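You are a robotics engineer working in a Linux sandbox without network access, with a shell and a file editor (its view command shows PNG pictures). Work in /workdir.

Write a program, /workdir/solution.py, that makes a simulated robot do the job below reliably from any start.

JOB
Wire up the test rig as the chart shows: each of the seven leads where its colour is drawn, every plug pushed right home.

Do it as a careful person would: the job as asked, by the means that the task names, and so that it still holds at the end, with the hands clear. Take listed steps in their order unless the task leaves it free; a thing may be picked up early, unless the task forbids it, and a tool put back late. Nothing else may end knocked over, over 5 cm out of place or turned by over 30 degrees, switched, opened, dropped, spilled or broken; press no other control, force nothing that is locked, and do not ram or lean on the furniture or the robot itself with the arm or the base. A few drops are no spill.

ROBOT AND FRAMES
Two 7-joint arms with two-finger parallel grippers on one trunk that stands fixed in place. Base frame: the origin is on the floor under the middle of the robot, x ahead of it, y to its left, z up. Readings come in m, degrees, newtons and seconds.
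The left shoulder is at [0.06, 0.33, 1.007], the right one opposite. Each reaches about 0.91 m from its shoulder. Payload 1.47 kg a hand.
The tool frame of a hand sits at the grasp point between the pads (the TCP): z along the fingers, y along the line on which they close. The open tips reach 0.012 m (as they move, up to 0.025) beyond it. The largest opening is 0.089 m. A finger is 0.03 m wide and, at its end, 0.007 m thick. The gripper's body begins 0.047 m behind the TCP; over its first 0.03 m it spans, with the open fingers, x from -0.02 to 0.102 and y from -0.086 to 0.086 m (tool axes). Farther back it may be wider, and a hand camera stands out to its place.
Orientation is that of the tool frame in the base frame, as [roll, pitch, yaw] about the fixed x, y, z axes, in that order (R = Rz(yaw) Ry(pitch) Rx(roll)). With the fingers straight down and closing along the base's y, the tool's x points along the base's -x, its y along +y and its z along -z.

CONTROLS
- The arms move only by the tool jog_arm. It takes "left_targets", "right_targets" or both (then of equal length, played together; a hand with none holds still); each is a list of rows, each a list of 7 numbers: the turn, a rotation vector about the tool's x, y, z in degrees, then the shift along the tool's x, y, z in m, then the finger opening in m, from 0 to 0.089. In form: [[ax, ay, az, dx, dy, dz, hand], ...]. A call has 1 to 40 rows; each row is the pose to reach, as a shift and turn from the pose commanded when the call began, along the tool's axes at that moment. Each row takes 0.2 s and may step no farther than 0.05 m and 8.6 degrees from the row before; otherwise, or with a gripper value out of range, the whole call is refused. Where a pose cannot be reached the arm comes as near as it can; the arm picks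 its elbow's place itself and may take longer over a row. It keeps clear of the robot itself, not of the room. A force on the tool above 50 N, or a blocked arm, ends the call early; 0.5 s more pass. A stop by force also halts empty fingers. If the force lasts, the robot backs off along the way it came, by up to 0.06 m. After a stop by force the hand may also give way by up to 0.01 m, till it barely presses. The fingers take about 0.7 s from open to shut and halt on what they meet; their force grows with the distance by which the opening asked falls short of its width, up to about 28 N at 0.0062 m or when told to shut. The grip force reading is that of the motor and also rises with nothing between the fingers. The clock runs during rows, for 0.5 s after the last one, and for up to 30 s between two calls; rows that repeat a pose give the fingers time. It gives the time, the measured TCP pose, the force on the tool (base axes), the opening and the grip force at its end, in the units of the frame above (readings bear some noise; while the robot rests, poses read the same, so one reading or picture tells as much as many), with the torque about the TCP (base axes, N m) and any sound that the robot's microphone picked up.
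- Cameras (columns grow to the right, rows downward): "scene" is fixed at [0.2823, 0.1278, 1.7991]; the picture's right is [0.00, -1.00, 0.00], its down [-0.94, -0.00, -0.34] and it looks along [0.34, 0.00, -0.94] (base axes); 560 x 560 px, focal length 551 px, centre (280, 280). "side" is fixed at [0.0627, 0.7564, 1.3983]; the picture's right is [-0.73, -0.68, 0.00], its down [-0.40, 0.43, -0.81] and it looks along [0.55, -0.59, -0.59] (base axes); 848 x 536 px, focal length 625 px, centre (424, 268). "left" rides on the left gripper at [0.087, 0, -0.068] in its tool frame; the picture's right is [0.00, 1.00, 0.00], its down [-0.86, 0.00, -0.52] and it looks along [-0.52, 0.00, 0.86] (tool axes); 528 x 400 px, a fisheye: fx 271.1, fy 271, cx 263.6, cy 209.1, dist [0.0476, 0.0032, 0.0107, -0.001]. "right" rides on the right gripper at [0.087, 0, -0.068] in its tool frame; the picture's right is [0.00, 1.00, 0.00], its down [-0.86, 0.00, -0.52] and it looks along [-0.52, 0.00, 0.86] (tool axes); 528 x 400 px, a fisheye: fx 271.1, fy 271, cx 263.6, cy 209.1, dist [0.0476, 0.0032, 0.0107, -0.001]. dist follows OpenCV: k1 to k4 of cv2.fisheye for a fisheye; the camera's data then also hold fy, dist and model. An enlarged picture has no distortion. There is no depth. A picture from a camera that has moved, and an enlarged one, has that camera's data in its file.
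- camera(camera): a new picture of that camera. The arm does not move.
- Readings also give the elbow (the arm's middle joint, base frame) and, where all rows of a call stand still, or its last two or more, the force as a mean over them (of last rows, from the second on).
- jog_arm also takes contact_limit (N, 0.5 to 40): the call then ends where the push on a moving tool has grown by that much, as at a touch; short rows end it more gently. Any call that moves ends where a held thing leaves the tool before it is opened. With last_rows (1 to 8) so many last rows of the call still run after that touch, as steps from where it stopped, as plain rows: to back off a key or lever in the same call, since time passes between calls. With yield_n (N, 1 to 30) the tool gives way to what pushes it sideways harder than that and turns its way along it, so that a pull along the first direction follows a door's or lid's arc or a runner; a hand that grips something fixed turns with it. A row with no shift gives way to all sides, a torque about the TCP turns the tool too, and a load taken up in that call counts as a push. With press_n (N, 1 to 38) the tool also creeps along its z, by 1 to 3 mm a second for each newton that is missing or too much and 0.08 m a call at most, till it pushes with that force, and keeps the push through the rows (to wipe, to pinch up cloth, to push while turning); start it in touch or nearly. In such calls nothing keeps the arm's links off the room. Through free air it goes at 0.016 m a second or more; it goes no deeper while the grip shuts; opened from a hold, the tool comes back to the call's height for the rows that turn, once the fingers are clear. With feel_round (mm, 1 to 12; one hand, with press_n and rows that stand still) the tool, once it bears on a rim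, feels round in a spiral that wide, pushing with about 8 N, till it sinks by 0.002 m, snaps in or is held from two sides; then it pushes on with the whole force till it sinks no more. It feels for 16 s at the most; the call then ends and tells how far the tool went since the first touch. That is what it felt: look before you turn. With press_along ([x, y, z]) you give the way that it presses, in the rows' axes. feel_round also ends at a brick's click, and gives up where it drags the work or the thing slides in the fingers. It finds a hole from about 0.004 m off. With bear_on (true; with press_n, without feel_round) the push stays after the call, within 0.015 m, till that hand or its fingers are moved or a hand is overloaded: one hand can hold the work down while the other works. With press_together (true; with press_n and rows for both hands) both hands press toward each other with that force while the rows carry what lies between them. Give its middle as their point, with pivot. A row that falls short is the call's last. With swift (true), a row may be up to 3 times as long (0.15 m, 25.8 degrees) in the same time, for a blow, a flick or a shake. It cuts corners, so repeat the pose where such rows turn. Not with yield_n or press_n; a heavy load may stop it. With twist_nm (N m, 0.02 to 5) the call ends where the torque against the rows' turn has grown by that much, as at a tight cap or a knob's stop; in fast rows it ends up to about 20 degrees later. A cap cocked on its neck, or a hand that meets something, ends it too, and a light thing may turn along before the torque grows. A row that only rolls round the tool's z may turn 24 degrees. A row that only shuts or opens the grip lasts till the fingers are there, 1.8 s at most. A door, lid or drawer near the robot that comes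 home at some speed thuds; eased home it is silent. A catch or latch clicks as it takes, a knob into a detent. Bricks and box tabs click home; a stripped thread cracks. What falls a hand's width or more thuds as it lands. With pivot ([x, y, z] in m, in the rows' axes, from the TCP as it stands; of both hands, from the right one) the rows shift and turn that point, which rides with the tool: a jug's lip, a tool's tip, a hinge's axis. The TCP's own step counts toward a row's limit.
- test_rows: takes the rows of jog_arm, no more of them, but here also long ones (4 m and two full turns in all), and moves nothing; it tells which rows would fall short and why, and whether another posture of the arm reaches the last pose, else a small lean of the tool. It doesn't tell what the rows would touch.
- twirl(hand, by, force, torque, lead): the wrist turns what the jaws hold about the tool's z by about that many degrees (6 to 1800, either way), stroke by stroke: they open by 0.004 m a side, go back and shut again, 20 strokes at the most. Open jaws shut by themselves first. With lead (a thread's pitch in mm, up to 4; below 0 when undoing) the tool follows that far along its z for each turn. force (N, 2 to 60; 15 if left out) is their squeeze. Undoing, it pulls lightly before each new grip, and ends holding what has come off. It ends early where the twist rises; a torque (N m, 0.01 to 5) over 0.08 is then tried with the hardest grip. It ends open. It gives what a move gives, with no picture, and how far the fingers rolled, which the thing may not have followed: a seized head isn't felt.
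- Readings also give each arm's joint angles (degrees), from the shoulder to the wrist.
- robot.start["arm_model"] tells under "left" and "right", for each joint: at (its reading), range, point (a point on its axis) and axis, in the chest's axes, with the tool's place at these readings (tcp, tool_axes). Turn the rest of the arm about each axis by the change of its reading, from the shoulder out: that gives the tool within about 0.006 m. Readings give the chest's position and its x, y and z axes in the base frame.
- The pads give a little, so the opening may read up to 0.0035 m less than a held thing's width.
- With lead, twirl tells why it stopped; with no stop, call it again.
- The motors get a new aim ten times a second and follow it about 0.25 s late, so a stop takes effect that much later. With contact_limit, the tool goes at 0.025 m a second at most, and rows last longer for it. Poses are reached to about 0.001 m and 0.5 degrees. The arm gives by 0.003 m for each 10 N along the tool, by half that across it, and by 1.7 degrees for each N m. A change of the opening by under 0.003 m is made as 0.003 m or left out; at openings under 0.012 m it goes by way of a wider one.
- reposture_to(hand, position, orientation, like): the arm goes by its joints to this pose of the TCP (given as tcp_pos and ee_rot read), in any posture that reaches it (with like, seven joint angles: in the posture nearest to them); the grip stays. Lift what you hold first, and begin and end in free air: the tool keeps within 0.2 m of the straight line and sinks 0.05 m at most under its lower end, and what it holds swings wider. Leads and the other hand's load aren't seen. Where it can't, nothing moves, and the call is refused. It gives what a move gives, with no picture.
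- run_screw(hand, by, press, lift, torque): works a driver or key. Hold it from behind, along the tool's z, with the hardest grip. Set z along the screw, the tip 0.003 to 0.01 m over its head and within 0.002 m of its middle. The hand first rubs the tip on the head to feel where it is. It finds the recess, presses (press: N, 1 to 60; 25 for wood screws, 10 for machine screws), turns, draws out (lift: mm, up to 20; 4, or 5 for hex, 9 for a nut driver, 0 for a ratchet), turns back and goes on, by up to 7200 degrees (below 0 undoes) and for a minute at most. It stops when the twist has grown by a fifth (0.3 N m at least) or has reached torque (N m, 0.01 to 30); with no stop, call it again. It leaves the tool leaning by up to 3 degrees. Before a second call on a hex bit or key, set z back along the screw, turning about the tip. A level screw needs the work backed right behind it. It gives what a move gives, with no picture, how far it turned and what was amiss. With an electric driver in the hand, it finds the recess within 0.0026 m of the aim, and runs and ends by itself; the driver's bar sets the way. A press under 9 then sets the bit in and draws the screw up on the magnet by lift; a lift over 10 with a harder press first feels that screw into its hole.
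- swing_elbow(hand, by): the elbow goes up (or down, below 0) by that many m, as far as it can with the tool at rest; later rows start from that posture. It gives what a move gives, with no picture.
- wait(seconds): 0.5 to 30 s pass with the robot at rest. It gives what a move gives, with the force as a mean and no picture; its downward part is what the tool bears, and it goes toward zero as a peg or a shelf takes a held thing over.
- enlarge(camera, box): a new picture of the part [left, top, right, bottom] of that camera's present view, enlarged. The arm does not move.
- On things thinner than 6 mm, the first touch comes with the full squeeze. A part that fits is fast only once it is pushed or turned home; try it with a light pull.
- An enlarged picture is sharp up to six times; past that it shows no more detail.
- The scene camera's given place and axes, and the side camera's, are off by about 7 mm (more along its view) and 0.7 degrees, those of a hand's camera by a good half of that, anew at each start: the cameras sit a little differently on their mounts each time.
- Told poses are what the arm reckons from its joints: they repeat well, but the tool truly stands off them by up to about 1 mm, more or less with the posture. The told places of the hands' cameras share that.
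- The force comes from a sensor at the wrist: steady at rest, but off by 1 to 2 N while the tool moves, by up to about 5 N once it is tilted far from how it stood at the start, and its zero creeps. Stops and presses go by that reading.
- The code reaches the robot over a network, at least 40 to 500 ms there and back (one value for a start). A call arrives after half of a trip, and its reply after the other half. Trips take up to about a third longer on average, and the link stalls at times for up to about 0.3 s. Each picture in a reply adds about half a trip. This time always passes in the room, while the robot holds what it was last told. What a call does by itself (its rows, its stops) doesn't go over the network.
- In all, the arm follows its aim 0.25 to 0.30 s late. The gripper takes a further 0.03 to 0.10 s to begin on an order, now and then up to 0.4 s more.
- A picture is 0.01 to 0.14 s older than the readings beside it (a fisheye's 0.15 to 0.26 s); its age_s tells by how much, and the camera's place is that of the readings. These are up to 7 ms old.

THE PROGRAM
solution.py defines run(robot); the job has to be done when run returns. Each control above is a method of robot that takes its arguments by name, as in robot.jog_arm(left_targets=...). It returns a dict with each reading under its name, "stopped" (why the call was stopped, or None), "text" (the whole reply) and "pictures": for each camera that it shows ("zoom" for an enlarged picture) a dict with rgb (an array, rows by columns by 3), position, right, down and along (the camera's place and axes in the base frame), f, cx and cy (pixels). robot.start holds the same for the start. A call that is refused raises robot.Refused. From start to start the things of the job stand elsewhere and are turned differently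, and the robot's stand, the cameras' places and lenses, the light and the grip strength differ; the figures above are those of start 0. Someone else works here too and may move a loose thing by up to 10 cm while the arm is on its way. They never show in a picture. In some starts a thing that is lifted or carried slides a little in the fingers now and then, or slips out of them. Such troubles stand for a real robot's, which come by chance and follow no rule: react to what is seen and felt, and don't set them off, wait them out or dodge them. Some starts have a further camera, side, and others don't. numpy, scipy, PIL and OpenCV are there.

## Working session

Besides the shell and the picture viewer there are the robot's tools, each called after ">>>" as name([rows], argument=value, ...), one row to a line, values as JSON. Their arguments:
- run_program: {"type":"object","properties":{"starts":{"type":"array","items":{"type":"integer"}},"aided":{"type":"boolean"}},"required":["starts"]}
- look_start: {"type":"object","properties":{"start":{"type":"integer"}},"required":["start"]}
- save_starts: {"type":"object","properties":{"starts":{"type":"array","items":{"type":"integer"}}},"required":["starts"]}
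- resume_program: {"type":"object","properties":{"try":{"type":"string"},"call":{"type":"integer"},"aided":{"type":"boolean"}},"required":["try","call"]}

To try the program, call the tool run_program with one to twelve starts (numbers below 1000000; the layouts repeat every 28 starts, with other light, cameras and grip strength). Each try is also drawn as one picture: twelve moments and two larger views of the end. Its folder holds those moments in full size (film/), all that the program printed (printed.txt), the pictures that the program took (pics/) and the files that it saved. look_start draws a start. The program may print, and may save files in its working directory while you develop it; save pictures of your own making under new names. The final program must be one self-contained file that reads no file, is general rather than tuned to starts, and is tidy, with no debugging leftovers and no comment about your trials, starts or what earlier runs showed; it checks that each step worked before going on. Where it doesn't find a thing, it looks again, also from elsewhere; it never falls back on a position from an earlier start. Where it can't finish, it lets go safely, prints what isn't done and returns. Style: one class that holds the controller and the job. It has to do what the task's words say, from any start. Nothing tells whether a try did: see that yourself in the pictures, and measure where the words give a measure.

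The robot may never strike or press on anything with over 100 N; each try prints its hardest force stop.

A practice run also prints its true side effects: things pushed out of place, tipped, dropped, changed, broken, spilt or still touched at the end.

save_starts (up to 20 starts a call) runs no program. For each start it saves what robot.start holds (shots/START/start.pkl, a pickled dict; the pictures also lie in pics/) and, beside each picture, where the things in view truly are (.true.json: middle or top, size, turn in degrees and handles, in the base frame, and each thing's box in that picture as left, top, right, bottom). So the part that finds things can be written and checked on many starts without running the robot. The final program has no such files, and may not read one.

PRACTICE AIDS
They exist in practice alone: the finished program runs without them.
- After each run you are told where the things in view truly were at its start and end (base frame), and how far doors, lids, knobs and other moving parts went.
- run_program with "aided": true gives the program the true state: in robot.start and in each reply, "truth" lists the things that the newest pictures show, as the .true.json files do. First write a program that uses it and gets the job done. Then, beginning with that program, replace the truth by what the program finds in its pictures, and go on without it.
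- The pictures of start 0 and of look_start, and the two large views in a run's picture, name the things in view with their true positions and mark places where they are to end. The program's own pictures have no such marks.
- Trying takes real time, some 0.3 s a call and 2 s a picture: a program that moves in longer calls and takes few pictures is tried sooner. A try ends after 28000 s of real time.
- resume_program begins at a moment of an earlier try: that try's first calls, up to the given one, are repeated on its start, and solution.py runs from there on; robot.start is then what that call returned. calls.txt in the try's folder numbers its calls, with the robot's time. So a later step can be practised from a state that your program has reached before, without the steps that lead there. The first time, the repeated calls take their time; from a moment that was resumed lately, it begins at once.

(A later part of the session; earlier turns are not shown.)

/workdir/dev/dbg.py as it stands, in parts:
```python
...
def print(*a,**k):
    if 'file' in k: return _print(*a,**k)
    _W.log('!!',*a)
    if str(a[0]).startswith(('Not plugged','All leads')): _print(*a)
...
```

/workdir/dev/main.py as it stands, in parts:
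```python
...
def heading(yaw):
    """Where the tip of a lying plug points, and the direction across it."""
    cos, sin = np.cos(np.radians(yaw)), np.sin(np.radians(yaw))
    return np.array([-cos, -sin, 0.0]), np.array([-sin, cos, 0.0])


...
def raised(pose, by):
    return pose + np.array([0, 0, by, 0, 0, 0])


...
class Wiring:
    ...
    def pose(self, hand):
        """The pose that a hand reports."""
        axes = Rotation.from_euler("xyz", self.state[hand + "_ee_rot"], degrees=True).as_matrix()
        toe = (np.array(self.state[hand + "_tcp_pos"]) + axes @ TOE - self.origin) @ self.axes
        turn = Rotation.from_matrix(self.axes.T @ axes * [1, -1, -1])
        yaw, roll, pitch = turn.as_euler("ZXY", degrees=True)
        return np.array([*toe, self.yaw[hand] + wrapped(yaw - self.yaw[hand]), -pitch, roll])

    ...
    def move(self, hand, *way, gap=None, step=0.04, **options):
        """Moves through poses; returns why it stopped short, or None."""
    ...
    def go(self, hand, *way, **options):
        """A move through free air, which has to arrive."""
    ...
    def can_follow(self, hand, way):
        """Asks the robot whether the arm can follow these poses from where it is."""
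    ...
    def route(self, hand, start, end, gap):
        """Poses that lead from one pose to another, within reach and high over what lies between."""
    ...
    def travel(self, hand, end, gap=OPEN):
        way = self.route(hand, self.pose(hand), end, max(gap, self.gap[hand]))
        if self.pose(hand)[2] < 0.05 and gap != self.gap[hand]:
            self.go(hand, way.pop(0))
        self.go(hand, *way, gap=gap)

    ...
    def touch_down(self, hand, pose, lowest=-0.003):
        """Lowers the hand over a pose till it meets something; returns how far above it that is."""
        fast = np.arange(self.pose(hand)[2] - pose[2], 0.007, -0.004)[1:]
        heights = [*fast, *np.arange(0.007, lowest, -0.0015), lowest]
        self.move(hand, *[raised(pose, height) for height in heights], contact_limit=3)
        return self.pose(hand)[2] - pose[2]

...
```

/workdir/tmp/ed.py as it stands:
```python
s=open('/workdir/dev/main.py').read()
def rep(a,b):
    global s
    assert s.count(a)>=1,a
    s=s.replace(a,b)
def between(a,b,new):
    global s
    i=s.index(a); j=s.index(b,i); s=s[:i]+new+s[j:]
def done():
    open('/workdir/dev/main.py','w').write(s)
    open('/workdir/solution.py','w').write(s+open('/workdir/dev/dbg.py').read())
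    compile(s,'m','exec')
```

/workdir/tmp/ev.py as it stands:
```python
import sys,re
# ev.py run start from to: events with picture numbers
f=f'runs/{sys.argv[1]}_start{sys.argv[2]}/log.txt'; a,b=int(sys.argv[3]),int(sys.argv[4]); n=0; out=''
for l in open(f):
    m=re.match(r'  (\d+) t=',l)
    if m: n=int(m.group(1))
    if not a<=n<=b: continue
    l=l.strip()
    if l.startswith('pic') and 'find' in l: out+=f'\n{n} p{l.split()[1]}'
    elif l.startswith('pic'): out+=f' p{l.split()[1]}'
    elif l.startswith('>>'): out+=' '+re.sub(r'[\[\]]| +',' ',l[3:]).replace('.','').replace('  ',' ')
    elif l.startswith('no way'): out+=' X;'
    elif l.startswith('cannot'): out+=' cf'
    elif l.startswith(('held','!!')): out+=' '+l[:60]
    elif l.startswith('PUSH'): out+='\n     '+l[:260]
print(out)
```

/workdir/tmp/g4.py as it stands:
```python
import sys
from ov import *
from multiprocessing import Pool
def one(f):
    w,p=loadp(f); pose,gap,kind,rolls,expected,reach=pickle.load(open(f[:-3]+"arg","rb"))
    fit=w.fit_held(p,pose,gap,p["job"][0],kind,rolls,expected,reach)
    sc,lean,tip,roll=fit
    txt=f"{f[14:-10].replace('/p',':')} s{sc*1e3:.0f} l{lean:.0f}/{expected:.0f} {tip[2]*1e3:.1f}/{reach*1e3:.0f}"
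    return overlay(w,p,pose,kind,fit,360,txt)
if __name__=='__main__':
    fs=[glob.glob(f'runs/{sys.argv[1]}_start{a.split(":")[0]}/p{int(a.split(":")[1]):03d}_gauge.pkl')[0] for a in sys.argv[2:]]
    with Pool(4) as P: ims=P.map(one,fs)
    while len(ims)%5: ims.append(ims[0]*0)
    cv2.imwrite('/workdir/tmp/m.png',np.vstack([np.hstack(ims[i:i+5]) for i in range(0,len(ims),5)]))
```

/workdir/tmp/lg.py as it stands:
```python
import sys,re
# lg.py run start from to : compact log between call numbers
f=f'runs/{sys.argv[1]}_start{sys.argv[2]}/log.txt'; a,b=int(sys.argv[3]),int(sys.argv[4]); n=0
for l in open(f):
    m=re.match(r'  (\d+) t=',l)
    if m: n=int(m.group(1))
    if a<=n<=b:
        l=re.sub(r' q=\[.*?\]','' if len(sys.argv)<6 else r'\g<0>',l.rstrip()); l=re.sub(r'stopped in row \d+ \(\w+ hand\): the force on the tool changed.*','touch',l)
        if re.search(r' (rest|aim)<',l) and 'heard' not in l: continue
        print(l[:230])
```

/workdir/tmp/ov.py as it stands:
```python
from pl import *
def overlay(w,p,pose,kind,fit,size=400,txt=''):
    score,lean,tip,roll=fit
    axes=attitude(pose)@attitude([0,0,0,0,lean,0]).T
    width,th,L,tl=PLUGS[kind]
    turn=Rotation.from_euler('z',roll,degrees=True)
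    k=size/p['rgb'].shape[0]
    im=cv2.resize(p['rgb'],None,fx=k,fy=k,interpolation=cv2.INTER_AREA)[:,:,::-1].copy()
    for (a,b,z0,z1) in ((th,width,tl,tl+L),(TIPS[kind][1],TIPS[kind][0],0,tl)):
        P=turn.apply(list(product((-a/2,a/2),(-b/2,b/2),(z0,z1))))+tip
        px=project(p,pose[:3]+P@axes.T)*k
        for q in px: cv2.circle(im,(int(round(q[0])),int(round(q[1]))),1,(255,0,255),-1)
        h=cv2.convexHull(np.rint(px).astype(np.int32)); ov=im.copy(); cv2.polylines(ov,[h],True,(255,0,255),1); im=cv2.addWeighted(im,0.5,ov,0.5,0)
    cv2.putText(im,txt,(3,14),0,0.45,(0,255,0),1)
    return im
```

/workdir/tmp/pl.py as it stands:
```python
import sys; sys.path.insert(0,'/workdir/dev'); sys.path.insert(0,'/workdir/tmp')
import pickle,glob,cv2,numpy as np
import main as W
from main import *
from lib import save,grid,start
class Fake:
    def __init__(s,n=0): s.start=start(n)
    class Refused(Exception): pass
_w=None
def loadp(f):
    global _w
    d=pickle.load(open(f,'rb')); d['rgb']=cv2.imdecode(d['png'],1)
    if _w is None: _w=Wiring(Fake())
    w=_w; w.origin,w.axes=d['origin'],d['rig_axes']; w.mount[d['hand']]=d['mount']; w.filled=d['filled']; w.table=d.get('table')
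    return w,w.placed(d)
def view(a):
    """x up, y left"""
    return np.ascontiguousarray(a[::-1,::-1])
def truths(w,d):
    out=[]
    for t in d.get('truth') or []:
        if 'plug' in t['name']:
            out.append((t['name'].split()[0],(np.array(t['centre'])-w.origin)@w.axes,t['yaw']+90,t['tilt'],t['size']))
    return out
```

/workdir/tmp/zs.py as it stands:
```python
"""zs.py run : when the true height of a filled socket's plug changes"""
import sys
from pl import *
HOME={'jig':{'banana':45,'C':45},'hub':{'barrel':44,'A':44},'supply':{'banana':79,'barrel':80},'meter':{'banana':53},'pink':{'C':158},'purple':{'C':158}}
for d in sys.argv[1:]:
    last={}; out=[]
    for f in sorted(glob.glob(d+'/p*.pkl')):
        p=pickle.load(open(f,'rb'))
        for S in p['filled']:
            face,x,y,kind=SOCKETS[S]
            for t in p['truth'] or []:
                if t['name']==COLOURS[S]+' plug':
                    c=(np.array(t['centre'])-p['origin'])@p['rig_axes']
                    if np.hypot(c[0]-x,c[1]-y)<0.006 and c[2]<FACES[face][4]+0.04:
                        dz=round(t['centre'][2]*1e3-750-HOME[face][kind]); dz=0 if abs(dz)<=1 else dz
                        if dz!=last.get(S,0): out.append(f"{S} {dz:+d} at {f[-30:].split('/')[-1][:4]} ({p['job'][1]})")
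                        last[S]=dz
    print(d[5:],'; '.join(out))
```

>>> run_program(starts=[42,29,31,32,33,37,39,41,45,46,47,48], aided=true)

```text
start 42: the program ran to its end; ended at 1139 s after 722 calls; force stops 1, the hardest at 50 N; side effects: none; picture: runs/047_start42/film.png
truly, at the start (base frame, m): black lead middle [0.676, 0.304, 0.753]; black plug middle [0.547, 0.315, 0.756], turned -87.0 degrees; black plug middle [0.549, 0.281, 0.756], turned -87.0 degrees; red lead middle [0.562, 0.371, 0.753]; red plug middle [0.435, 0.396, 0.756], turned -94.0 degrees; red plug middle [0.432, 0.362, 0.756], turned -94.0 degrees; yellow lead middle [0.644, 0.438, 0.762]; yellow plug middle [0.517, 0.447, 0.756], turned -63.0 degrees; yellow plug middle [0.518, 0.411, 0.756], turned -120.0 degrees; grey lead middle [0.689, 0.474, 0.754]; grey plug middle [0.588, 0.549, 0.756], turned -122.0 degrees; grey plug middle [0.571, 0.52, 0.756], turned -116.0 degrees; white lead middle [0.652, -0.169, 0.752]; white plug middle [0.527, -0.156, 0.754], turned -88.0 degrees; white plug middle [0.528, -0.19, 0.754], turned -88.0 degrees; blue lead middle [0.535, -0.173, 0.756]
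truly, at the end (base frame, m): black lead middle [0.601, 0.239, 0.858]; black plug middle [0.617, 0.193, 0.829], turned -97.0 degrees; black plug middle [0.517, 0.225, 0.795], turned -180.0 degrees; red lead middle [0.683, 0.17, 0.856]; red plug middle [0.617, 0.107, 0.803], turned -180.0 degrees; red plug middle [0.617, 0.228, 0.829], turned -91.0 degrees; yellow lead middle [0.589, 0.178, 0.849]; yellow plug middle [0.617, 0.069, 0.803], turned -87.0 degrees; yellow plug middle [0.517, 0.182, 0.795], turned -180.0 degrees; grey lead middle [0.577, 0.153, 0.855]; grey plug middle [0.616, 0.158, 0.83], turned 165.0 degrees; grey plug middle [0.493, 0.06, 0.794], turned -91.0 degrees; white lead middle [0.564, 0.044, 0.834]; white plug middle [0.493, 0.024, 0.795], turned -90.0 degrees; white plug middle [0.517, 0.137, 0.796], turned -93.0 degrees; blue lead middle [0.583, -0.005, 0.861]
All leads are plugged in.

start 29: the program ran to its end; ended at 935 s after 579 calls; force stops 0; side effects: none; picture: runs/047_start29/film.png
truly, at the start (base frame, m): black lead middle [0.606, 0.377, 0.753]; black plug middle [0.479, 0.355, 0.756], turned -73.0 degrees; black plug middle [0.489, 0.323, 0.756], turned -73.0 degrees; red lead middle [0.677, 0.469, 0.754]; red plug middle [0.548, 0.459, 0.756], turned -79.0 degrees; red plug middle [0.555, 0.425, 0.756], turned -78.0 degrees; yellow lead middle [0.572, 0.465, 0.753]; yellow plug middle [0.442, 0.46, 0.756], turned -80.0 degrees; yellow plug middle [0.448, 0.427, 0.756], turned -80.0 degrees; grey lead middle [0.695, 0.614, 0.753]; grey plug middle [0.57, 0.6, 0.756], turned -76.0 degrees; grey plug middle [0.578, 0.567, 0.756], turned -76.0 degrees; white lead middle [0.594, -0.075, 0.752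]; white plug middle [0.47, -0.055, 0.754], turned -91.0 degrees; white plug middle [0.469, -0.089, 0.754], turned -91.0 degrees; blue lead middle [0.616, -0.157, 0.752]
truly, at the end (base frame, m): black lead middle [0.625, 0.296, 0.845]; black plug middle [0.517, 0.275, 0.795], turned -179.0 degrees; black plug middle [0.617, 0.243, 0.829], turned -90.0 degrees; red lead middle [0.685, 0.218, 0.865]; red plug middle [0.617, 0.157, 0.803], turned -180.0 degrees; red plug middle [0.617, 0.278, 0.829], turned -90.0 degrees; yellow lead middle [0.615, 0.215, 0.863]; yellow plug middle [0.617, 0.119, 0.803], turned -179.0 degrees; yellow plug middle [0.517, 0.232, 0.795], turned -89.0 degrees; grey lead middle [0.557, 0.215, 0.867]; grey plug middle [0.493, 0.11, 0.794], turned -180.0 degrees; grey plug middle [0.617, 0.208, 0.83], turned -90.0 degrees; white lead middle [0.573, 0.117, 0.837]; white plug middle [0.493, 0.074, 0.794], turned -89.0 degrees; white plug middle [0.516, 0.188, 0.795], turned -91.0 degrees; blue lead middle [0.595, 0.023, 0.897]
All leads are plugged in.

start 31: the program ran to its end; ended at 1406 s after 695 calls; force stops 0; side effects: none; picture: runs/047_start31/film.png
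truly, at the start (base frame, m): black lead middle [0.646, 0.22, 0.753]; black plug middle [0.518, 0.205, 0.756], turned -76.0 degrees; black plug middle [0.527, 0.172, 0.756], turned -76.0 degrees; red lead middle [0.627, 0.261, 0.753]; red plug middle [0.518, 0.29, 0.756], turned -122.0 degrees; red plug middle [0.499, 0.262, 0.756], turned -122.0 degrees; yellow lead middle [0.546, 0.354, 0.753]; yellow plug middle [0.419, 0.377, 0.756], turned -93.0 degrees; yellow plug middle [0.417, 0.343, 0.756], turned -93.0 degrees; grey lead middle [0.635, 0.481, 0.753]; grey plug middle [0.51, 0.456, 0.756], turned -64.0 degrees; grey plug middle [0.525, 0.425, 0.756], turned -64.0 degrees; white lead middle [0.592, -0.204, 0.752]; white plug middle [0.466, -0.22, 0.754], turned -62.0 degrees; white plug middle [0.482, -0.25, 0.754], turned -62.0 degrees; blue lead middle [0.455, -0.228, 0.757]
truly, at the end (base frame, m): black lead middle [0.554, 0.159, 0.844]; black plug middle [0.567, 0.093, 0.829], turned -90.0 degrees; black plug middle [0.467, 0.125, 0.795], turned 180.0 degrees; red lead middle [0.631, 0.067, 0.845]; red plug middle [0.567, 0.007, 0.803], turned -91.0 degrees; red plug middle [0.567, 0.128, 0.829], turned -91.0 degrees; yellow lead middle [0.57, 0.056, 0.853]; yellow plug middle [0.567, -0.031, 0.803], turned -179.0 degrees; yellow plug middle [0.467, 0.082, 0.795], turned -90.0 degrees; grey lead middle [0.506, 0.065, 0.87]; grey plug middle [0.443, -0.04, 0.794], turned -180.0 degrees; grey plug middle [0.567, 0.058, 0.83], turned -90.0 degrees; white lead middle [0.522, -0.031, 0.856]; white plug middle [0.443, -0.076, 0.794], turned -90.0 degrees; white plug middle [0.467, 0.038, 0.796], turned -89.0 degrees; blue lead middle [0.533, -0.18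, 0.886]
All leads are plugged in.

start 32: the program ran to its end; ended at 938 s after 569 calls; force stops 0; side effects: none; picture: runs/047_start32/film.png
truly, at the start (base frame, m): black lead middle [0.599, 0.291, 0.753]; black plug middle [0.477, 0.327, 0.756], turned -103.0 degrees; black plug middle [0.469, 0.294, 0.756], turned -103.0 degrees; red lead middle [0.502, 0.312, 0.755]; red plug middle [0.375, 0.312, 0.756], turned -84.0 degrees; red plug middle [0.378, 0.278, 0.756], turned -84.0 degrees; yellow lead middle [0.605, 0.389, 0.753]; yellow plug middle [0.493, 0.455, 0.756], turned -113.0 degrees; yellow plug middle [0.48, 0.423, 0.756], turned -113.0 degrees; grey lead middle [0.61, 0.474, 0.753]; grey plug middle [0.502, 0.539, 0.756], turned -113.0 degrees; grey plug middle [0.488, 0.507, 0.756], turned -113.0 degrees; white lead middle [0.475, -0.077, 0.759]; white plug middle [0.343, -0.087, 0.754], turned -76.0 degrees; white plug middle [0.367, -0.104, 0.754], turned -77.0 degrees; blue lead middle [0.558, -0.213, 0.752]
truly, at the end (base frame, m): black lead middle [0.57, 0.242, 0.835]; black plug middle [0.567, 0.193, 0.829], turned -88.0 degrees; black plug middle [0.467, 0.225, 0.795], turned 0.0 degrees; red lead middle [0.629, 0.176, 0.851]; red plug middle [0.567, 0.107, 0.803], turned -179.0 degrees; red plug middle [0.567, 0.228, 0.829], turned -91.0 degrees; yellow lead middle [0.569, 0.16, 0.851]; yellow plug middle [0.567, 0.069, 0.803], turned 180.0 degrees; yellow plug middle [0.467, 0.182, 0.795], turned -90.0 degrees; grey lead middle [0.489, 0.161, 0.871]; grey plug middle [0.443, 0.06, 0.794], turned -180.0 degrees; grey plug middle [0.567, 0.158, 0.83], turned -91.0 degrees; white lead middle [0.515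, 0.058, 0.83]; white plug middle [0.443, 0.024, 0.794], turned -91.0 degrees; white plug middle [0.467, 0.138, 0.795], turned -90.0 degrees; blue lead middle [0.559, -0.046, 0.864]
All leads are plugged in.

start 33: the program ran to its end; ended at 1058 s after 616 calls; force stops 0; side effects: none; picture: runs/047_start33/film.png
truly, at the start (base frame, m): black lead middle [0.708, 0.189, 0.753]; black plug middle [0.58, 0.203, 0.756], turned -89.0 degrees; black plug middle [0.58, 0.169, 0.756], turned -89.0 degrees; red lead middle [0.625, 0.293, 0.753]; red plug middle [0.497, 0.3, 0.756], turned -84.0 degrees; red plug middle [0.501, 0.266, 0.756], turned -84.0 degrees; yellow lead middle [0.707, 0.308, 0.753]; yellow plug middle [0.581, 0.338, 0.756], turned -95.0 degrees; yellow plug middle [0.578, 0.304, 0.756], turned -95.0 degrees; grey lead middle [0.71, 0.433, 0.753]; grey plug middle [0.584, 0.429, 0.756], turned -80.0 degrees; grey plug middle [0.59, 0.395, 0.756], turned -80.0 degrees; white lead middle [0.713, -0.193, 0.756]; white plug middle [0.587, -0.196, 0.754], turned -60.0 degrees; white plug middle [0.603, -0.226, 0.754], turned -60.0 degrees; blue lead middle [0.664, -0.255, 0.752]
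truly, at the end (base frame, m): black lead middle [0.671, 0.086, 0.855]; black plug middle [0.667, 0.093, 0.829], turned -90.0 degrees; black plug middle [0.567, 0.125, 0.795], turned -180.0 degrees; red lead middle [0.729, 0.078, 0.848]; red plug middle [0.667, 0.007, 0.803], turned -180.0 degrees; red plug middle [0.667, 0.128, 0.829], turned -90.0 degrees; yellow lead middle [0.666, 0.061, 0.853]; yellow plug middle [0.667, -0.031, 0.803], turned -89.0 degrees; yellow plug middle [0.567, 0.082, 0.795], turned -89.0 degrees; grey lead middle [0.636, -0.03, 0.893]; grey plug middle [0.543, -0.04, 0.794], turned -179.0 degrees; grey plug middle [0.667, 0.058, 0.83], turned -90.0 degrees; white lead middle [0.615, -0.03, 0.854]; white plug middle [0.543, -0.076, 0.794], turned -90.0 degrees; white plug middle [0.567, 0.038, 0.796], turned -91.0 degrees; blue lead middle [0.659, -0.145, 0.862]
All leads are plugged in.

start 37: the program ran to its end; ended at 1114 s after 600 calls; force stops 0; side effects: none; picture: runs/047_start37/film.png
truly, at the start (base frame, m): black lead middle [0.7, 0.3, 0.753]; black plug middle [0.575, 0.268, 0.756], turned -68.0 degrees; black plug middle [0.588, 0.237, 0.756], turned -68.0 degrees; red lead middle [0.632, 0.283, 0.756]; red plug middle [0.525, 0.349, 0.756], turned -124.0 degrees; red plug middle [0.506, 0.321, 0.756], turned -124.0 degrees; yellow lead middle [0.556, 0.375, 0.753]; yellow plug middle [0.433, 0.396, 0.756], turned -104.0 degrees; yellow plug middle [0.425, 0.363, 0.756], turned -104.0 degrees; grey lead middle [0.631, 0.465, 0.753]; grey plug middle [0.507, 0.487, 0.756], turned -92.0 degrees; grey plug middle [0.506, 0.453, 0.756], turned -92.0 degrees; white lead middle [0.686,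 -0.192, 0.752]; white plug middle [0.562, -0.177, 0.754], turned -89.0 degrees; white plug middle [0.562, -0.211, 0.754], turned -89.0 degrees; blue lead middle [0.558, -0.231, 0.752]
truly, at the end (base frame, m): black lead middle [0.624, 0.198, 0.85]; black plug middle [0.517, 0.175, 0.795], turned 180.0 degrees; black plug middle [0.617, 0.143, 0.829], turned -90.0 degrees; red lead middle [0.682, 0.123, 0.866]; red plug middle [0.617, 0.057, 0.803], turned -90.0 degrees; red plug middle [0.617, 0.178, 0.829], turned -90.0 degrees; yellow lead middle [0.612, 0.119, 0.87]; yellow plug middle [0.617, 0.019, 0.803], turned -89.0 degrees; yellow plug middle [0.517, 0.132, 0.795], turned -90.0 degrees; grey lead middle [0.55, 0.115, 0.871]; grey plug middle [0.493, 0.01, 0.794], turned -180.0 degrees; grey plug middle [0.617, 0.108, 0.83], turned -90.0 degrees; white lead middle [0.573, 0.017, 0.846]; white plug middle [0.493, -0.026, 0.794], turned -90.0 degrees; white plug middle [0.517, 0.088, 0.795], turned -91.0 degrees; blue lead middle [0.603, -0.118, 0.87]
All leads are plugged in.

start 39: the program ran to its end; ended at 1062 s after 642 calls; force stops 0; side effects: none; picture: runs/047_start39/film.png
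truly, at the start (base frame, m): black lead middle [0.72, 0.354, 0.753]; black plug middle [0.591, 0.352, 0.756], turned -82.0 degrees; black plug middle [0.596, 0.319, 0.756], turned -82.0 degrees; red lead middle [0.625, 0.41, 0.753]; red plug middle [0.499, 0.437, 0.756], turned -95.0 degrees; red plug middle [0.496, 0.404, 0.756], turned -95.0 degrees; yellow lead middle [0.644, 0.485, 0.753]; yellow plug middle [0.516, 0.505, 0.756], turned -91.0 degrees; yellow plug middle [0.516, 0.471, 0.756], turned -91.0 degrees; grey lead middle [0.724, 0.618, 0.753]; grey plug middle [0.603, 0.578, 0.756], turned -59.0 degrees; grey plug middle [0.62, 0.549, 0.756], turned -59.0 degrees; white lead middle [0.692, -0.041, 0.752]; white plug middle [0.565, -0.043, 0.754], turned -59.0 degrees; white plug middle [0.583, -0.071, 0.754], turned -59.0 degrees; blue lead middle [0.554, -0.083, 0.752]
truly, at the end (base frame, m): black lead middle [0.653, 0.31, 0.844]; black plug middle [0.667, 0.243, 0.829], turned -90.0 degrees; black plug middle [0.567, 0.275, 0.795], turned 180.0 degrees; red lead middle [0.732, 0.223, 0.846]; red plug middle [0.667, 0.157, 0.804], turned -179.0 degrees; red plug middle [0.667, 0.278, 0.829], turned -91.0 degrees; yellow lead middle [0.669, 0.208, 0.85]; yellow plug middle [0.667, 0.119, 0.803], turned -179.0 degrees; yellow plug middle [0.567, 0.232, 0.795], turned -91.0 degrees; grey lead middle [0.6, 0.212, 0.852]; grey plug middle [0.543, 0.11, 0.794], turned -179.0 degrees; grey plug middle [0.667, 0.208, 0.83], turned -60.0 degrees; white lead middle [0.625, 0.117, 0.833]; white plug middle [0.543, 0.074, 0.794], turned -90.0 degrees; white plug middle [0.566, 0.188, 0.796], turned -90.0 degrees; blue lead middle [0.642, -0.035, 0.881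]
All leads are plugged in.

start 41: the program ran to its end; ended at 977 s after 572 calls; force stops 0; side effects: none; picture: runs/047_start41/film.png
truly, at the start (base frame, m): black lead middle [0.678, 0.174, 0.753]; black plug middle [0.557, 0.201, 0.756], turned -106.0 degrees; black plug middle [0.547, 0.169, 0.756], turned -106.0 degrees; red lead middle [0.642, 0.261, 0.753]; red plug middle [0.514, 0.277, 0.756], turned -90.0 degrees; red plug middle [0.512, 0.243, 0.756], turned -90.0 degrees; yellow lead middle [0.691, 0.318, 0.753]; yellow plug middle [0.578, 0.381, 0.756], turned -112.0 degrees; yellow plug middle [0.565, 0.351, 0.756], turned -107.0 degrees; grey lead middle [0.626, 0.408, 0.753]; grey plug middle [0.504, 0.435, 0.756], turned -100.0 degrees; grey plug middle [0.498, 0.402, 0.756], turned -100.0 degrees; white lead middle [0.593, -0.22, 0.752]; white plug middle [0.477, -0.189, 0.754], turned -109.0 degrees; white plug middle [0.466, -0.221, 0.754], turned -109.0 degrees; blue lead middle [0.675, -0.264, 0.752]
truly, at the end (base frame, m): black lead middle [0.647, 0.169, 0.865]; black plug middle [0.667, 0.093, 0.829], turned -90.0 degrees; black plug middle [0.567, 0.125, 0.795], turned 90.0 degrees; red lead middle [0.734, 0.071, 0.855]; red plug middle [0.667, 0.007, 0.803], turned -179.0 degrees; red plug middle [0.667, 0.128, 0.829], turned -91.0 degrees; yellow lead middle [0.667, 0.058, 0.846]; yellow plug middle [0.667, -0.031, 0.803], turned -105.0 degrees; yellow plug middle [0.567, 0.082, 0.795], turned -91.0 degrees; grey lead middle [0.602, 0.07, 0.859]; grey plug middle [0.542, -0.04, 0.795], turned -179.0 degrees; grey plug middle [0.667, 0.058, 0.83], turned -90.0 degrees; white lead middle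 [0.61, -0.044, 0.858]; white plug middle [0.543, -0.076, 0.794], turned -90.0 degrees; white plug middle [0.566, 0.038, 0.796], turned -91.0 degrees; blue lead middle [0.658, -0.145, 0.865]
All leads are plugged in.

start 45: the program ran to its end; ended at 1031 s after 614 calls; force stops 0; side effects: none; picture: runs/047_start45/film.png
truly, at the start (base frame, m): black lead middle [0.611, 0.323, 0.753]; black plug middle [0.495, 0.357, 0.756], turned -115.0 degrees; black plug middle [0.481, 0.326, 0.756], turned -115.0 degrees; red lead middle [0.738, 0.4, 0.753]; red plug middle [0.632, 0.421, 0.756], turned -122.0 degrees; red plug middle [0.614, 0.392, 0.756], turned -122.0 degrees; yellow lead middle [0.618, 0.499, 0.754]; yellow plug middle [0.493, 0.466, 0.756], turned -68.0 degrees; yellow plug middle [0.505, 0.434, 0.756], turned -69.0 degrees; grey lead middle [0.635, 0.531, 0.753]; grey plug middle [0.52, 0.584, 0.756], turned -104.0 degrees; grey plug middle [0.51, 0.551, 0.756], turned -106.0 degrees; white lead middle [0.565, -0.039, 0.755]; white plug middle [0.438, -0.014, 0.754], turned -82.0 degrees; white plug middle [0.456, -0.033, 0.754], turned -86.0 degrees; blue lead middle [0.585, -0.18, 0.756]
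truly, at the end (base frame, m): black lead middle [0.653, 0.318, 0.835]; black plug middle [0.567, 0.275, 0.795], turned -90.0 degrees; black plug middle [0.667, 0.243, 0.829], turned -90.0 degrees; red lead middle [0.723, 0.211, 0.842]; red plug middle [0.667, 0.157, 0.803], turned -90.0 degrees; red plug middle [0.667, 0.278, 0.829], turned -91.0 degrees; yellow lead middle [0.667, 0.214, 0.859]; yellow plug middle [0.667, 0.119, 0.803], turned -180.0 degrees; yellow plug middle [0.567, 0.232, 0.795], turned -91.0 degrees; grey lead middle [0.645, 0.18, 0.86]; grey plug middle [0.667, 0.208, 0.83], turned -90.0 degrees; grey plug middle [0.543, 0.11, 0.794], turned -180.0 degrees; white lead middle [0.612, 0.106, 0.838]; white plug middle [0.543, 0.074, 0.794], turned -89.0 degrees; white plug middle [0.566, 0.188, 0.795], turned -91.0 degrees; blue lead middle [0.658, 0.002, 0.862]
All leads are plugged in.

start 46: the program ran to its end; ended at 832 s after 533 calls; force stops 0; side effects: none; picture: runs/047_start46/film.png
truly, at the start (base frame, m): black lead middle [0.651, 0.281, 0.753]; black plug middle [0.529, 0.315, 0.756], turned -103.0 degrees; black plug middle [0.521, 0.282, 0.756], turned -103.0 degrees; red lead middle [0.639, 0.388, 0.757]; red plug middle [0.51, 0.395, 0.756], turned -82.0 degrees; red plug middle [0.515, 0.361, 0.756], turned -82.0 degrees; yellow lead middle [0.707, 0.411, 0.753]; yellow plug middle [0.584, 0.452, 0.756], turned -101.0 degrees; yellow plug middle [0.578, 0.418, 0.756], turned -100.0 degrees; grey lead middle [0.588, 0.527, 0.753]; grey plug middle [0.464, 0.552, 0.756], turned -94.0 degrees; grey plug middle [0.462, 0.518, 0.756], turned -94.0 degrees; white lead middle [0.589, -0.094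, 0.758]; white plug middle [0.483, -0.164, 0.754], turned -34.0 degrees; white plug middle [0.481, -0.107, 0.754], turned -56.0 degrees; blue lead middle [0.694, -0.237, 0.752]
truly, at the end (base frame, m): black lead middle [0.67, 0.252, 0.846]; black plug middle [0.567, 0.225, 0.795], turned -180.0 degrees; black plug middle [0.667, 0.193, 0.829], turned -89.0 degrees; red lead middle [0.73, 0.173, 0.869]; red plug middle [0.667, 0.107, 0.803], turned 180.0 degrees; red plug middle [0.667, 0.228, 0.829], turned -90.0 degrees; yellow lead middle [0.663, 0.169, 0.865]; yellow plug middle [0.667, 0.069, 0.803], turned -90.0 degrees; yellow plug middle [0.567, 0.182, 0.795], turned -91.0 degrees; grey lead middle [0.6, 0.163, 0.872]; grey plug middle [0.543, 0.06, 0.794], turned 180.0 degrees; grey plug middle [0.667, 0.158, 0.83], turned -90.0 degrees; white lead middle [0.614, 0.056, 0.83]; white plug middle [0.543, 0.024, 0.794], turned -90.0 degrees; white plug middle [0.567, 0.138, 0.795], turned -90.0 degrees; blue lead middle [0.661, -0.045, 0.863]
All leads are plugged in.

start 47: the program ran to its end; ended at 1770 s after 892 calls; force stops 0; side effects: none; picture: runs/047_start47/film.png
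truly, at the start (base frame, m): black lead middle [0.59, 0.236, 0.753]; black plug middle [0.465, 0.27, 0.756], turned -98.0 degrees; black plug middle [0.46, 0.236, 0.756], turned -98.0 degrees; red lead middle [0.719, 0.311, 0.753]; red plug middle [0.607, 0.346, 0.756], turned -73.0 degrees; red plug middle [0.617, 0.313, 0.756], turned -73.0 degrees; yellow lead middle [0.595, 0.401, 0.753]; yellow plug middle [0.465, 0.397, 0.756], turned -76.0 degrees; yellow plug middle [0.473, 0.364, 0.756], turned -76.0 degrees; grey lead middle [0.745, 0.438, 0.753]; grey plug middle [0.626, 0.481, 0.756], turned -102.0 degrees; grey plug middle [0.619, 0.448, 0.756], turned -102.0 degrees; white lead middle [0.65, -0.194, 0.753]; white plug middle [0.535, -0.139, 0.754], turned -110.0 degrees; white plug middle [0.53, -0.164, 0.754], turned -108.0 degrees; blue lead middle [0.61, -0.238, 0.753]
truly, at the end (base frame, m): black lead middle [0.668, 0.191, 0.826]; black plug middle [0.567, 0.175, 0.795], turned 180.0 degrees; black plug middle [0.667, 0.143, 0.829], turned -90.0 degrees; red lead middle [0.712, 0.11, 0.847]; red plug middle [0.667, 0.057, 0.803], turned -179.0 degrees; red plug middle [0.667, 0.178, 0.829], turned -75.0 degrees; yellow lead middle [0.655, 0.117, 0.851]; yellow plug middle [0.667, 0.019, 0.803], turned -179.0 degrees; yellow plug middle [0.567, 0.132, 0.795], turned -89.0 degrees; grey lead middle [0.631, 0.023, 0.899]; grey plug middle [0.543, 0.01, 0.794], turned -179.0 degrees; grey plug middle [0.667, 0.108, 0.83], turned -89.0 degrees; white lead middle [0.612, 0.0, 0.829]; white plug middle [0.543, -0.026, 0.794], turned -89.0 degrees; white plug middle [0.567, 0.088, 0.795], turned -92.0 degrees; blue lead middle [0.639, -0.077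, 0.86]
All leads are plugged in.

start 48: the program ran to its end; ended at 963 s after 579 calls; force stops 0; side effects: none; picture: runs/047_start48/film.png
truly, at the start (base frame, m): black lead middle [0.494, 0.281, 0.753]; black plug middle [0.373, 0.318, 0.756], turned -108.0 degrees; black plug middle [0.363, 0.285, 0.756], turned -108.0 degrees; red lead middle [0.496, 0.43, 0.757]; red plug middle [0.377, 0.393, 0.756], turned -71.0 degrees; red plug middle [0.388, 0.361, 0.756], turned -71.0 degrees; yellow lead middle [0.563, 0.367, 0.753]; yellow plug middle [0.462, 0.449, 0.756], turned -121.0 degrees; yellow plug middle [0.444, 0.42, 0.756], turned -121.0 degrees; grey lead middle [0.652, 0.492, 0.753]; grey plug middle [0.532, 0.532, 0.756], turned -100.0 degrees; grey plug middle [0.526, 0.498, 0.756], turned -100.0 degrees; white lead middle [0.514, -0.113, 0.752]; white plug middle [0.39, -0.091, 0.754], turned -92.0 degrees; white plug middle [0.389, -0.125, 0.754], turned -92.0 degrees; blue lead middle [0.589, -0.277, 0.752]
truly, at the end (base frame, m): black lead middle [0.564, 0.252, 0.835]; black plug middle [0.467, 0.225, 0.795], turned -180.0 degrees; black plug middle [0.567, 0.193, 0.829], turned -89.0 degrees; red lead middle [0.63, 0.179, 0.853]; red plug middle [0.567, 0.107, 0.803], turned 180.0 degrees; red plug middle [0.567, 0.228, 0.829], turned -90.0 degrees; yellow lead middle [0.569, 0.16, 0.851]; yellow plug middle [0.567, 0.069, 0.803], turned -179.0 degrees; yellow plug middle [0.467, 0.182, 0.795], turned -89.0 degrees; grey lead middle [0.496, 0.164, 0.871]; grey plug middle [0.443, 0.06, 0.794], turned -180.0 degrees; grey plug middle [0.567, 0.158, 0.83], turned -90.0 degrees; white lead middle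 [0.522, 0.068, 0.836]; white plug middle [0.442, 0.024, 0.794], turned -90.0 degrees; white plug middle [0.467, 0.138, 0.795], turned -92.0 degrees; blue lead middle [0.551, -0.053, 0.891]
All leads are plugged in.
```

```bash
cd /workdir; cp dev/main.py dev/main_v9.py; W=500 python tmp/sm.py runs/047_start*/log.txt | grep -v ": T[e]*([^)]*) ok$"; python tmp/zs.py runs/047_start*; grep -h END runs/047_start*/log.txt | tr '\n' ' '
```

```text
--- 047_start29
326 purple phone: T(-45,-426,48) !plug sits badly in fin T(-44,-422,56) ok
419 pink phone: Se(-21,-396,44) Se(4,-420,56) Te(-30,-420,52) ok
524 hub 12V: T(71,227,284) ok !!! All leads are plugg
--- 047_start31
105 supply -: S(67,94,16) T(30,115,72) ok
255 hub 1: S(4,-299,28) S(-35,-344,8) !something lies under f N(-43,-344,32) N(-49,-349,32) T(-49,-318,28) ok
373 hub 2: S(-39,-420,336) S(-11,-392,328) T(1,-342,324) ok
438 purple phone: Se(-50,-445,52) T(-37,-459,64) ok
484 hub 3: Se(-132,-345,348) Se(-137,-398,4) Se(-138,-377,4) T(-108,-412,32) ok
578 pink phone: S(-56,-306,60) T(-61,-390,72) ok
654 hub 12V: T(88,177,324) ok !!! All leads are plugg
--- 047_start32
111 supply -: S(10,109,348) T(-10,151,4) ok
269 hub 1: S(-120,-268,12) T(-108,-416,36) ok
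396 purple phone: Se(31,-477,84) T(-8,-476,72) ok
526 hub 12V: T(85,168,320) ok !!! All leads are plugg
--- 047_start33
102 supply -: S(23,87,4) T(3,121,40) ok
249 hub 1: S(23,-278,28) S(-50,-425,56) T(-64,-404,44) ok
350 hub 2: T(-13,-417,12) FAIL POP ok
441 hub 3: S(-25,-334,352) T(-75,-363,0) ok
484 pink phone: Se(-60,-368,32) T(-50,-382,40) ok
562 hub 12V: T(70,179,316) ok !!! All leads are plugg
--- 047_start37
121 supply -: S(77,108,20) T(-30,156,20) ok
307 jig DATA: S(39,-331,60) T(-13,-388,60) ok
387 purple phone: Se(51,-390,72) Se(0,-392,60) Te(-32,-388,56) ok
558 hub 12V: T(42,210,300) ok !!! All leads are plugg
--- 047_start39
108 supply -: S(37,87,8) !held thing left tool;  N(30,105,4) S(12,114,4) T(-30,128,56) ok
284 hub 1: S(2,-274,28) T(-44,-360,28) ok
328 jig DATA: S(-8,-278,52) T(-21,-394,88) ok
410 purple phone: Se(67,-472,92) T(-7,-477,76) ok
457 hub 3: S(-116,-253,4) T(-89,-345,8) ok
501 pink phone: S(-60,-294,20) T(-64,-344,32) ok
588 hub 12V: T(66,202,308) ok !!! All leads are plugg
--- 047_start41
98 supply -: N(-12,84,344) S(-30,90,348) T(-19,115,8) ok
223 meter COM: T(9,280,288) FAIL ok
298 hub 1: S(-86,-272,340) T(-88,-342,348) ok
517 hub 12V: T(54,155,332) ok !!! All leads are plugg
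--- 047_start42
100 supply -: S(40,100,4) T(17,134,36) ok
247 hub 1: S(16,-338,0) S(-59,-389,20) N(-26,-476,24) N(-24,-477,24) T(-18,-488,32) ok
335 jig DATA: S(-50,-398,56) T(-90,-405,56) ok
381 hub 2: S(-98,-454,24) T(-91,-404,20) ok
456 hub 3: S(-52,-335,32) T(-23,-368,40) ok
499 pink phone: S(-45,-299,28) T(-30,-330,40) ok
558 supply 12V: S(73,164,268) S(8,198,304) T(-9,178,316) FAIL ok
652 hub 12V: S(15,180,268) T(-14,209,292) ok !!! All leads are plugg
--- 047_start45
73 meter A: S(59,186,292) T(-75,275,292) ok
121 supply -: S(-78,90,336) T(-106,171,336) ok
270 hub 1: S(-109,-266,4) T(-116,-248,4) ok
433 hub 3: S(-43,-333,24) T(-55,-310,32) ok
515 supply 12V: S(26,170,312) T(58,179,320) ok
559 hub 12V: T(2,162,296) ok !!! All leads are plugg
--- 047_start46
350 purple phone: Se(52,-484,92) T(-8,-478,80) ok
485 hub 12V: T(8,200,316) ok !!! All leads are plugg
--- 047_start47
39 supply +: T(58,183,16) FAIL FAIL ok
318 hub 1: S(-33,-296,344) !fingers shut on nothin Se(-27,-286,340) !fingers shut on nothin Ne(-30,-284,344) Ne(-29,-284,344) Se(-30,-284,344) !held thing left tool;  N(-16,-268,344) S(-12,-289,352) T(-48,-422,12) ok
452 jig DATA: T(-68,-301,4) FAIL !plug has slipped Se(42,-49,348) S(-42,-370,352) T(-45,-404,4) ok
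638 purple phone: Se(-4,-464,72) T(-33,-464,68) FAIL !right hand did not arr THUD T(-13,-404,136) ok
711 hub 3: S(-97,-345,56) S(-63,-390,64) T(-23,-394,76) ok
831 hub 12V: T(92,166,324) ok !!! All leads are plugg
--- 047_start48
231 hub 1: S(-71,-273,0) !fingers shut on nothin N(-69,-266,356) S(-91,-265,356) T(-61,-343,8) ok
373 purple phone: Se(-23,-493,80) T(-63,-480,68) !plug sits badly in fin T(-65,-470,92) ok
535 hub 12V: T(92,169,320) ok !!! All leads are plugg
047_start29 
047_start31 
047_start32 
047_start33 
047_start37 
047_start39 
047_start41 
047_start42 
047_start45 
047_start46 
047_start47 
047_start48 
END real 1446 END real 2020 END real 1335 END real 1589 END real 1538 END real 1534 END real 1431 END real 1980 END real 1565 END real 1186 END real 2429 END real 1366 
```

```bash
cd /workdir; python tmp/ev.py 047 47 39 100 | cut -c1-420; python tmp/ev.py 047 47 452 540 | cut -c1-420;  python tmp/ev.py 047 47 650 711 | cut -c1-420; python tmp/lg.py 047 47 668 686 | cut -c1-220; grep -B2 "sits badly" runs/047_start{29,48}/log.txt | grep held
```

```text
42 p11 p12 take banana  58 183 0 16 p13 held 36 lean 68/68 tip -5.0 -44.8 roll 0 true tilt 13 vs 13 
     PUSH supply + L68 FAIL (0.2,0.0)3.5:5 7.4:3 7.7:4 8.5:7 8.9:10 9.5:13 9.9:15 11.9:16 (-1.0,0.1)11.8:18 (-1.2,0.2)12.1:22 | 8.6:4 8.5:6 8.5:11 8.6:12 8.6:15 (6.1,0.3)8.6:18 (6.0,0.3)8.7:21 | miss [0. 0.] p14 held 23 lean 74/60 tip -7.2 -49.8 roll 0 true tilt 4 vs 19 e
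 cf
458 p49 p50 take C  -68 -301 0 4 p51 held 22 lean 70/68 tip -2.0 -36.6 roll 0 true tilt 13 vs 15 
     PUSH jig DATA L70 FAIL (0.4,-0.3)1.1:6 (-0.9,-0.5)1.3:6 1.6:8 2.8:10 3.3:14 3.4:16 5.6:17 (-3.6,0.3)7.2:19 | 2.8:0 4.9:0 8.0:0 10.2:0 10.9:4 11.0:7 10.9:10 10.8:14 10.7:15 (9.4,0.2)10.7:20 | miss [ 0.  -0.2] !! white to jig DATA: the plug has slipped
505 p52 p53
511 p54 p55 p56 p57
523 p58 p59 shift C on edge  42 -49 10 348
540 p60

661 p70 p71 take C  -33 -464 0 68 p72 held 23 lean 60/60 tip -6.0 -29.0 roll 90
     PUSH purple phone L60 FAIL  miss [ 0.  -0.1] !! green to purple phone: the right hand did not arrive (out cf cf
685 p73 p74 take C  -13 -404 0 136 p75 held 23 lean 68/68 tip -3.2 -28.2 roll 0
     PUSH purple phone L68 OK (-0.6,-0.3)2.5:4 2.9:7 3.0:9 4.4:10 4.8:12 5.0:13 5.4:15 6.7:16 (-2.2,-0.4)7.6:18* | miss [ 0.  -0.3]
  668 t=1362 touch_down<reach_for r [-29.8 -454.4 0.3 | 68 -30.0 0] F=[-2.4, 0.0, 1.4] gap=22.8 touch
  669 t=1363 fingers<take r [-29.8 -454.4 0.2 | 68 -30.0 0] F=[-2.4, 0.1, 1.1] gap=7.9
  670 t=1367 gauge<deliver r [19.9 -239.0 214.8 | 12 4.9 0] F=[-0.2, -0.1, -0.1] gap=7.9
  REFUSED reposture_to ['reposture', 'gauge'] it found no way there; nothing moved
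  REFUSED reposture_to ['reposture', 'gauge'] it found no way there; nothing moved
  671 t=1371 gauge<deliver r [19.6 -240.6 214.7 | 12 55.2 -0] F=[1.1, -0.2, -0.6] gap=7.9
  pic 72 gauge
  held 23 lean 60/60 tip -6.0 -29.0 roll 90
  673 t=1378 approach<push_in r [143.2 -213.4 220.3 | 70 59.2 -0] F=[3.2, -0.1, -1.3] gap=7.9 right hand out of reach, approached as far as the arm can: row 11 (row 11: joint 1 at its end (1 is at the shoulder); short by
  674 t=1379 approach<push_in r [143.2 -213.5 220.4 | 70 59.2 -0] F=[3.3, -0.2, -1.4] gap=7.9 right hand out of reach, approached as far as the arm can: row 1 (row 1: joint 1 at its end (1 is at the shoulder); short by 0
  PUSH purple phone L60 FAIL  miss [ 0.  -0.1]
  675 t=1381 deliver<take r [97.1 -274.6 217.0 | 69 35.2 -0] F=[2.2, -0.2, -1.0] gap=7.9 right hand out of reach, approached as far as the arm can: row 4 (row 4: joint 1, 5 at its end (1 is at the shoulder); short by 0.0
  676 t=1382 deliver<take r [83.6 -290.8 199.5 | 69 29.2 -0] F=[1.6, -0.3, -0.9] gap=7.9 right hand out of reach, approached as far as the arm can: row 2 (row 2: joint 1, 5 at its end (1 is at the shoulder); short by 0.0
!! green to purple phone: the right hand did not arrive (out of reach)
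  677 t=1384 fingers<let_go r [83.7 -290.7 199.8 | 69 29.2 -0] F=[1.5, -0.2, -0.5] gap=20.1 heard: thud
  678 t=1385 let_go<fill r [81.4 -291.3 211.6 | 69 29.3 -1] F=[1.6, -0.1, -0.4] gap=20.1 right hand out of reach, approached as far as the arm can: row 1 (row 1: joint 1, 5 at its end (1 is at the shoulder); short by 0.0
  cannot follow [-0.24 -0.6   0.3  90.    0.    0.  ] (row 2: joint 3, 5 at its end (1 is at the shoulder); short by 0.07 m
  cannot follow [ 0.08 -0.29  0.29 68.92 29.3  -0.61] (row 1: joint 1, 5 at its end (1 is at the shoulder); short by 0.069 m
  683 t=1396 reposture<rest r [-236.5 -602.4 300.5 | 90 -0.1 -0] F=[-0.5, 0.0, 0.0] gap=20.1
  pic 73 find_plugs
  detect (-13,-402,0 140 C 1.00) (80,-238,10 310 Ce 0.53) (-35,-378,0 310 Ce 0.48) (85,-300,0 200 Ce 0.47) (107,-270,0 260 Ce 0.47)
```

```bash
cd /workdir; grep -h -E "held|PUSH" runs/047_start47/log.txt | sed -n 3,7p | cut -c1-330; grep -h "held" runs/047_*/log.txt | awk '{ if ($0 ~ /true tilt/) { n=split($0,a," "); t=$12; v=$14; d=t-v; if (d>5||d<-5) print } }'; grep -B3 "sits badly" runs/047_start{29,48}/log.txt | grep -E "held|pic"; python tmp/g4.py 047 47:14 47:15 47:51
```

```text
  held 23 lean 74/60 tip -7.2 -49.8 roll 0 true tilt 4 vs 19 err [-0.6  0.8  1.7]
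  PUSH supply + L74 FAIL (-0.7,0.1)-1.5:6 (-2.2,-0.1)-1.4:6 (0.8,-0.0)-1.4:6 (-1.3,-1.2)-1.5:6 (-1.7,1.2)-1.3:6 (0.0,-1.6)-1.5:6 (-0.0,1.4)-1.6:6 (-3.5,-1.8)-1.5:7 (-3.3,1.6)-1.5:7 (1.8,-1.6)-1.4:6 (1.8,1.6)-1.3:6 (-4.3,-0.4)-1.5:7 (2.5,0.0)-1.5:6 (-0.8,-2.6)-1.6:6 (-0.7,3.0)-1.4:6 (-2.7,-3.0)-1.5:7 (-2.4,3.5)-1.6:6 (0.9,-3.0)-1
  held 27 lean 60/60 tip -11.2 -47.2 roll 0 true tilt 5 vs 5 err [1.2 0.2 1.3]
  PUSH supply + L60 OK (0.6,-0.0)2.1:4 5.9:3 7.1:5 7.9:9 8.2:11 9.0:13 9.2:16 (0.1,0.1)13.2:13* | miss [ 0. -0.]
  held 37 lean 68/68 tip -5.5 -38.1 roll 0 true tilt 13 vs 13 err [ 1.4 -0.2  0.2]
  held 23 lean 74/60 tip -7.2 -49.8 roll 0 true tilt 4 vs 19 err [-0.6  0.8  1.7]
  held 13 lean 66/75 tip -7.5 -32.5 roll 0 true tilt 1 vs 11 err [ 1.5  0.3 -0.5]
```

View /workdir/tmp/m.png

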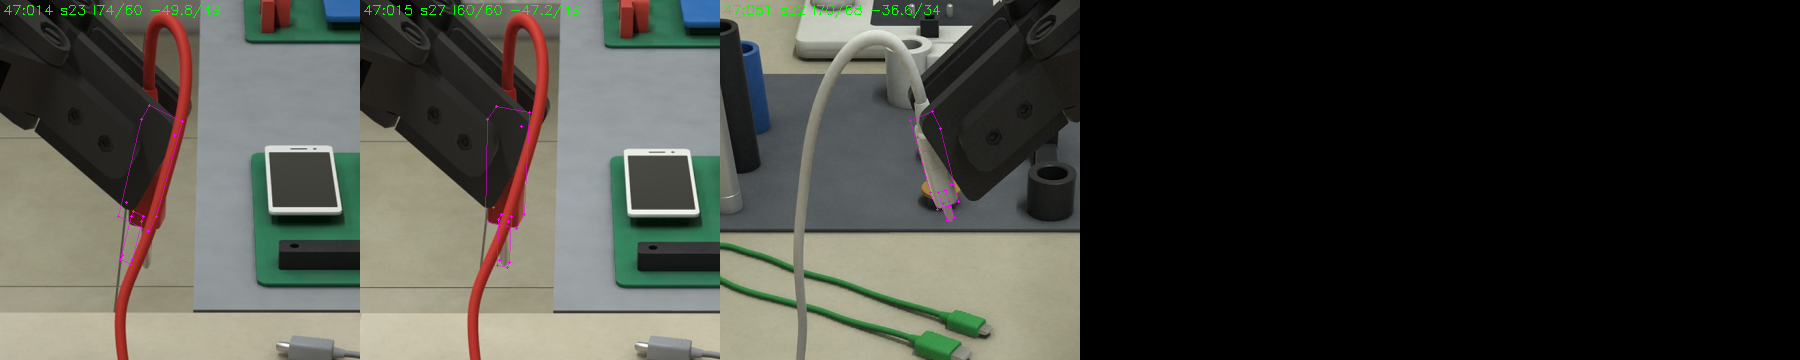

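```bash
cd /workdir; python - <<'E'
import sys; sys.path.insert(0,'tmp')
from ed import rep, between, done
rep('''                if mouth is None:
                    raise RuntimeError("the plug sits badly in the fingers")
''','''                if mouth is None or abs(mouth[3]) > 30 and not self.can_follow(
                        hand, self.route(hand, self.pose(hand), mouth, 0)):
                    raise RuntimeError("the plug sits badly in the fingers")
''')
rep('''            self.travel(hand, raised(slant, 0.04) - [*0.02 * heading(slant[3])[0], 0, 0, 0], 0)
            self.go(hand, raised(slant, 0.025))
            self.touch_down(hand, slant)
''','''            over = raised(slant, 0.04) - [*0.02 * heading(slant[3])[0], 0, 0, 0]
            self.move(hand, *self.route(hand, self.pose(hand), over, 0), raised(slant, 0.025))
            self.touch_down(hand, slant)
''')
done()
E
awk 'length>110 {print FILENAME":"FNR": "length}' dev/main.py | wc -l;  awk 'length>110 {print FNR": "$0}' dev/main.py; awk 'length>100' dev/main.py | wc -l; python - <<'E'
import ast,re
s=open('/workdir/dev/main.py').read(); t=ast.parse(s)
for n in ast.walk(t):
    if isinstance(n,ast.FunctionDef):
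        if len(re.findall(r'\b'+n.name+r'\b',s))<2: print('unused',n.name)
        if not ast.get_docstring(n): print('nodoc',n.name,end='; ')
        names={x.id for x in ast.walk(n) if isinstance(x,ast.Name) and isinstance(x.ctx,ast.Load)}
        for x in ast.walk(n):
            if isinstance(x,ast.Name) and isinstance(x.ctx,ast.Store) and x.id not in names and x.id!='_': print('\nunused var',n.name,x.id)
        for a in n.args.args:
            if a.arg not in names and a.arg not in('self','cls'): print('\nunused arg',n.name,a.arg)
for n in t.body:
    if isinstance(n,ast.Assign) and len(re.findall(r'\b'+n.targets[0].id+r'\b',s))<2: print('unused',n.targets[0].id)
E
```

```text
9
218:         self.solid = np.maximum(ndimage.maximum_filter(np.max([low, heights(NEIGHBOURS), chart], axis=0), 3), phones)
569:                 for yaw, leans in ((-165, (-16, -28)), (-150, (12, 2, -8, -20, -35)), (-110, (8, -4, -16, -28)),
867:                 ways.append((abs(angle) / 150 + self.whim(tries) + 3 * (self.height(self.ground, x, y) > 0).mean()
868:                              + 1000 * self.clutter(plug["view"], litter, place + way, plug["yaw"], kind), way))
878:                 drags.append((cost + self.whim(tries) + abs(lean) / 40 + abs(roll) / 20 + abs(aside) + abs(pose[3]) / 500
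879:                               + np.sqrt(self.rests_on(plug, litter, raised(pose, -0.002), 0)[1]) / 3, pose, end))
927:             like = ramp(np.linalg.norm(tint - wanted, axis=-1) / (0.2 + 0.45 * np.linalg.norm(wanted)), 1, 0.5)
978:         for across, rolls in ((width, [0]), (thickness, [90]), (np.hypot(width, thickness), [corner, -corner])):
1095:                 way = [free, free + 0.003 * UP, *[spot + rise * UP for rise in (0.003, 0.002, 0.0007, 0)], *way]
62
nodoc attitude; nodoc raised; nodoc wrapped; nodoc mesh; nodoc points; nodoc ramp; nodoc run; unused __init__
nodoc __init__; nodoc height; nodoc call; nodoc steps; nodoc rows; nodoc travel; nodoc lookup; nodoc let_go; nodoc force; nodoc ease_off; nodoc release; nodoc run; nodoc heights; nodoc misses; nodoc patch; nodoc disc; 
```

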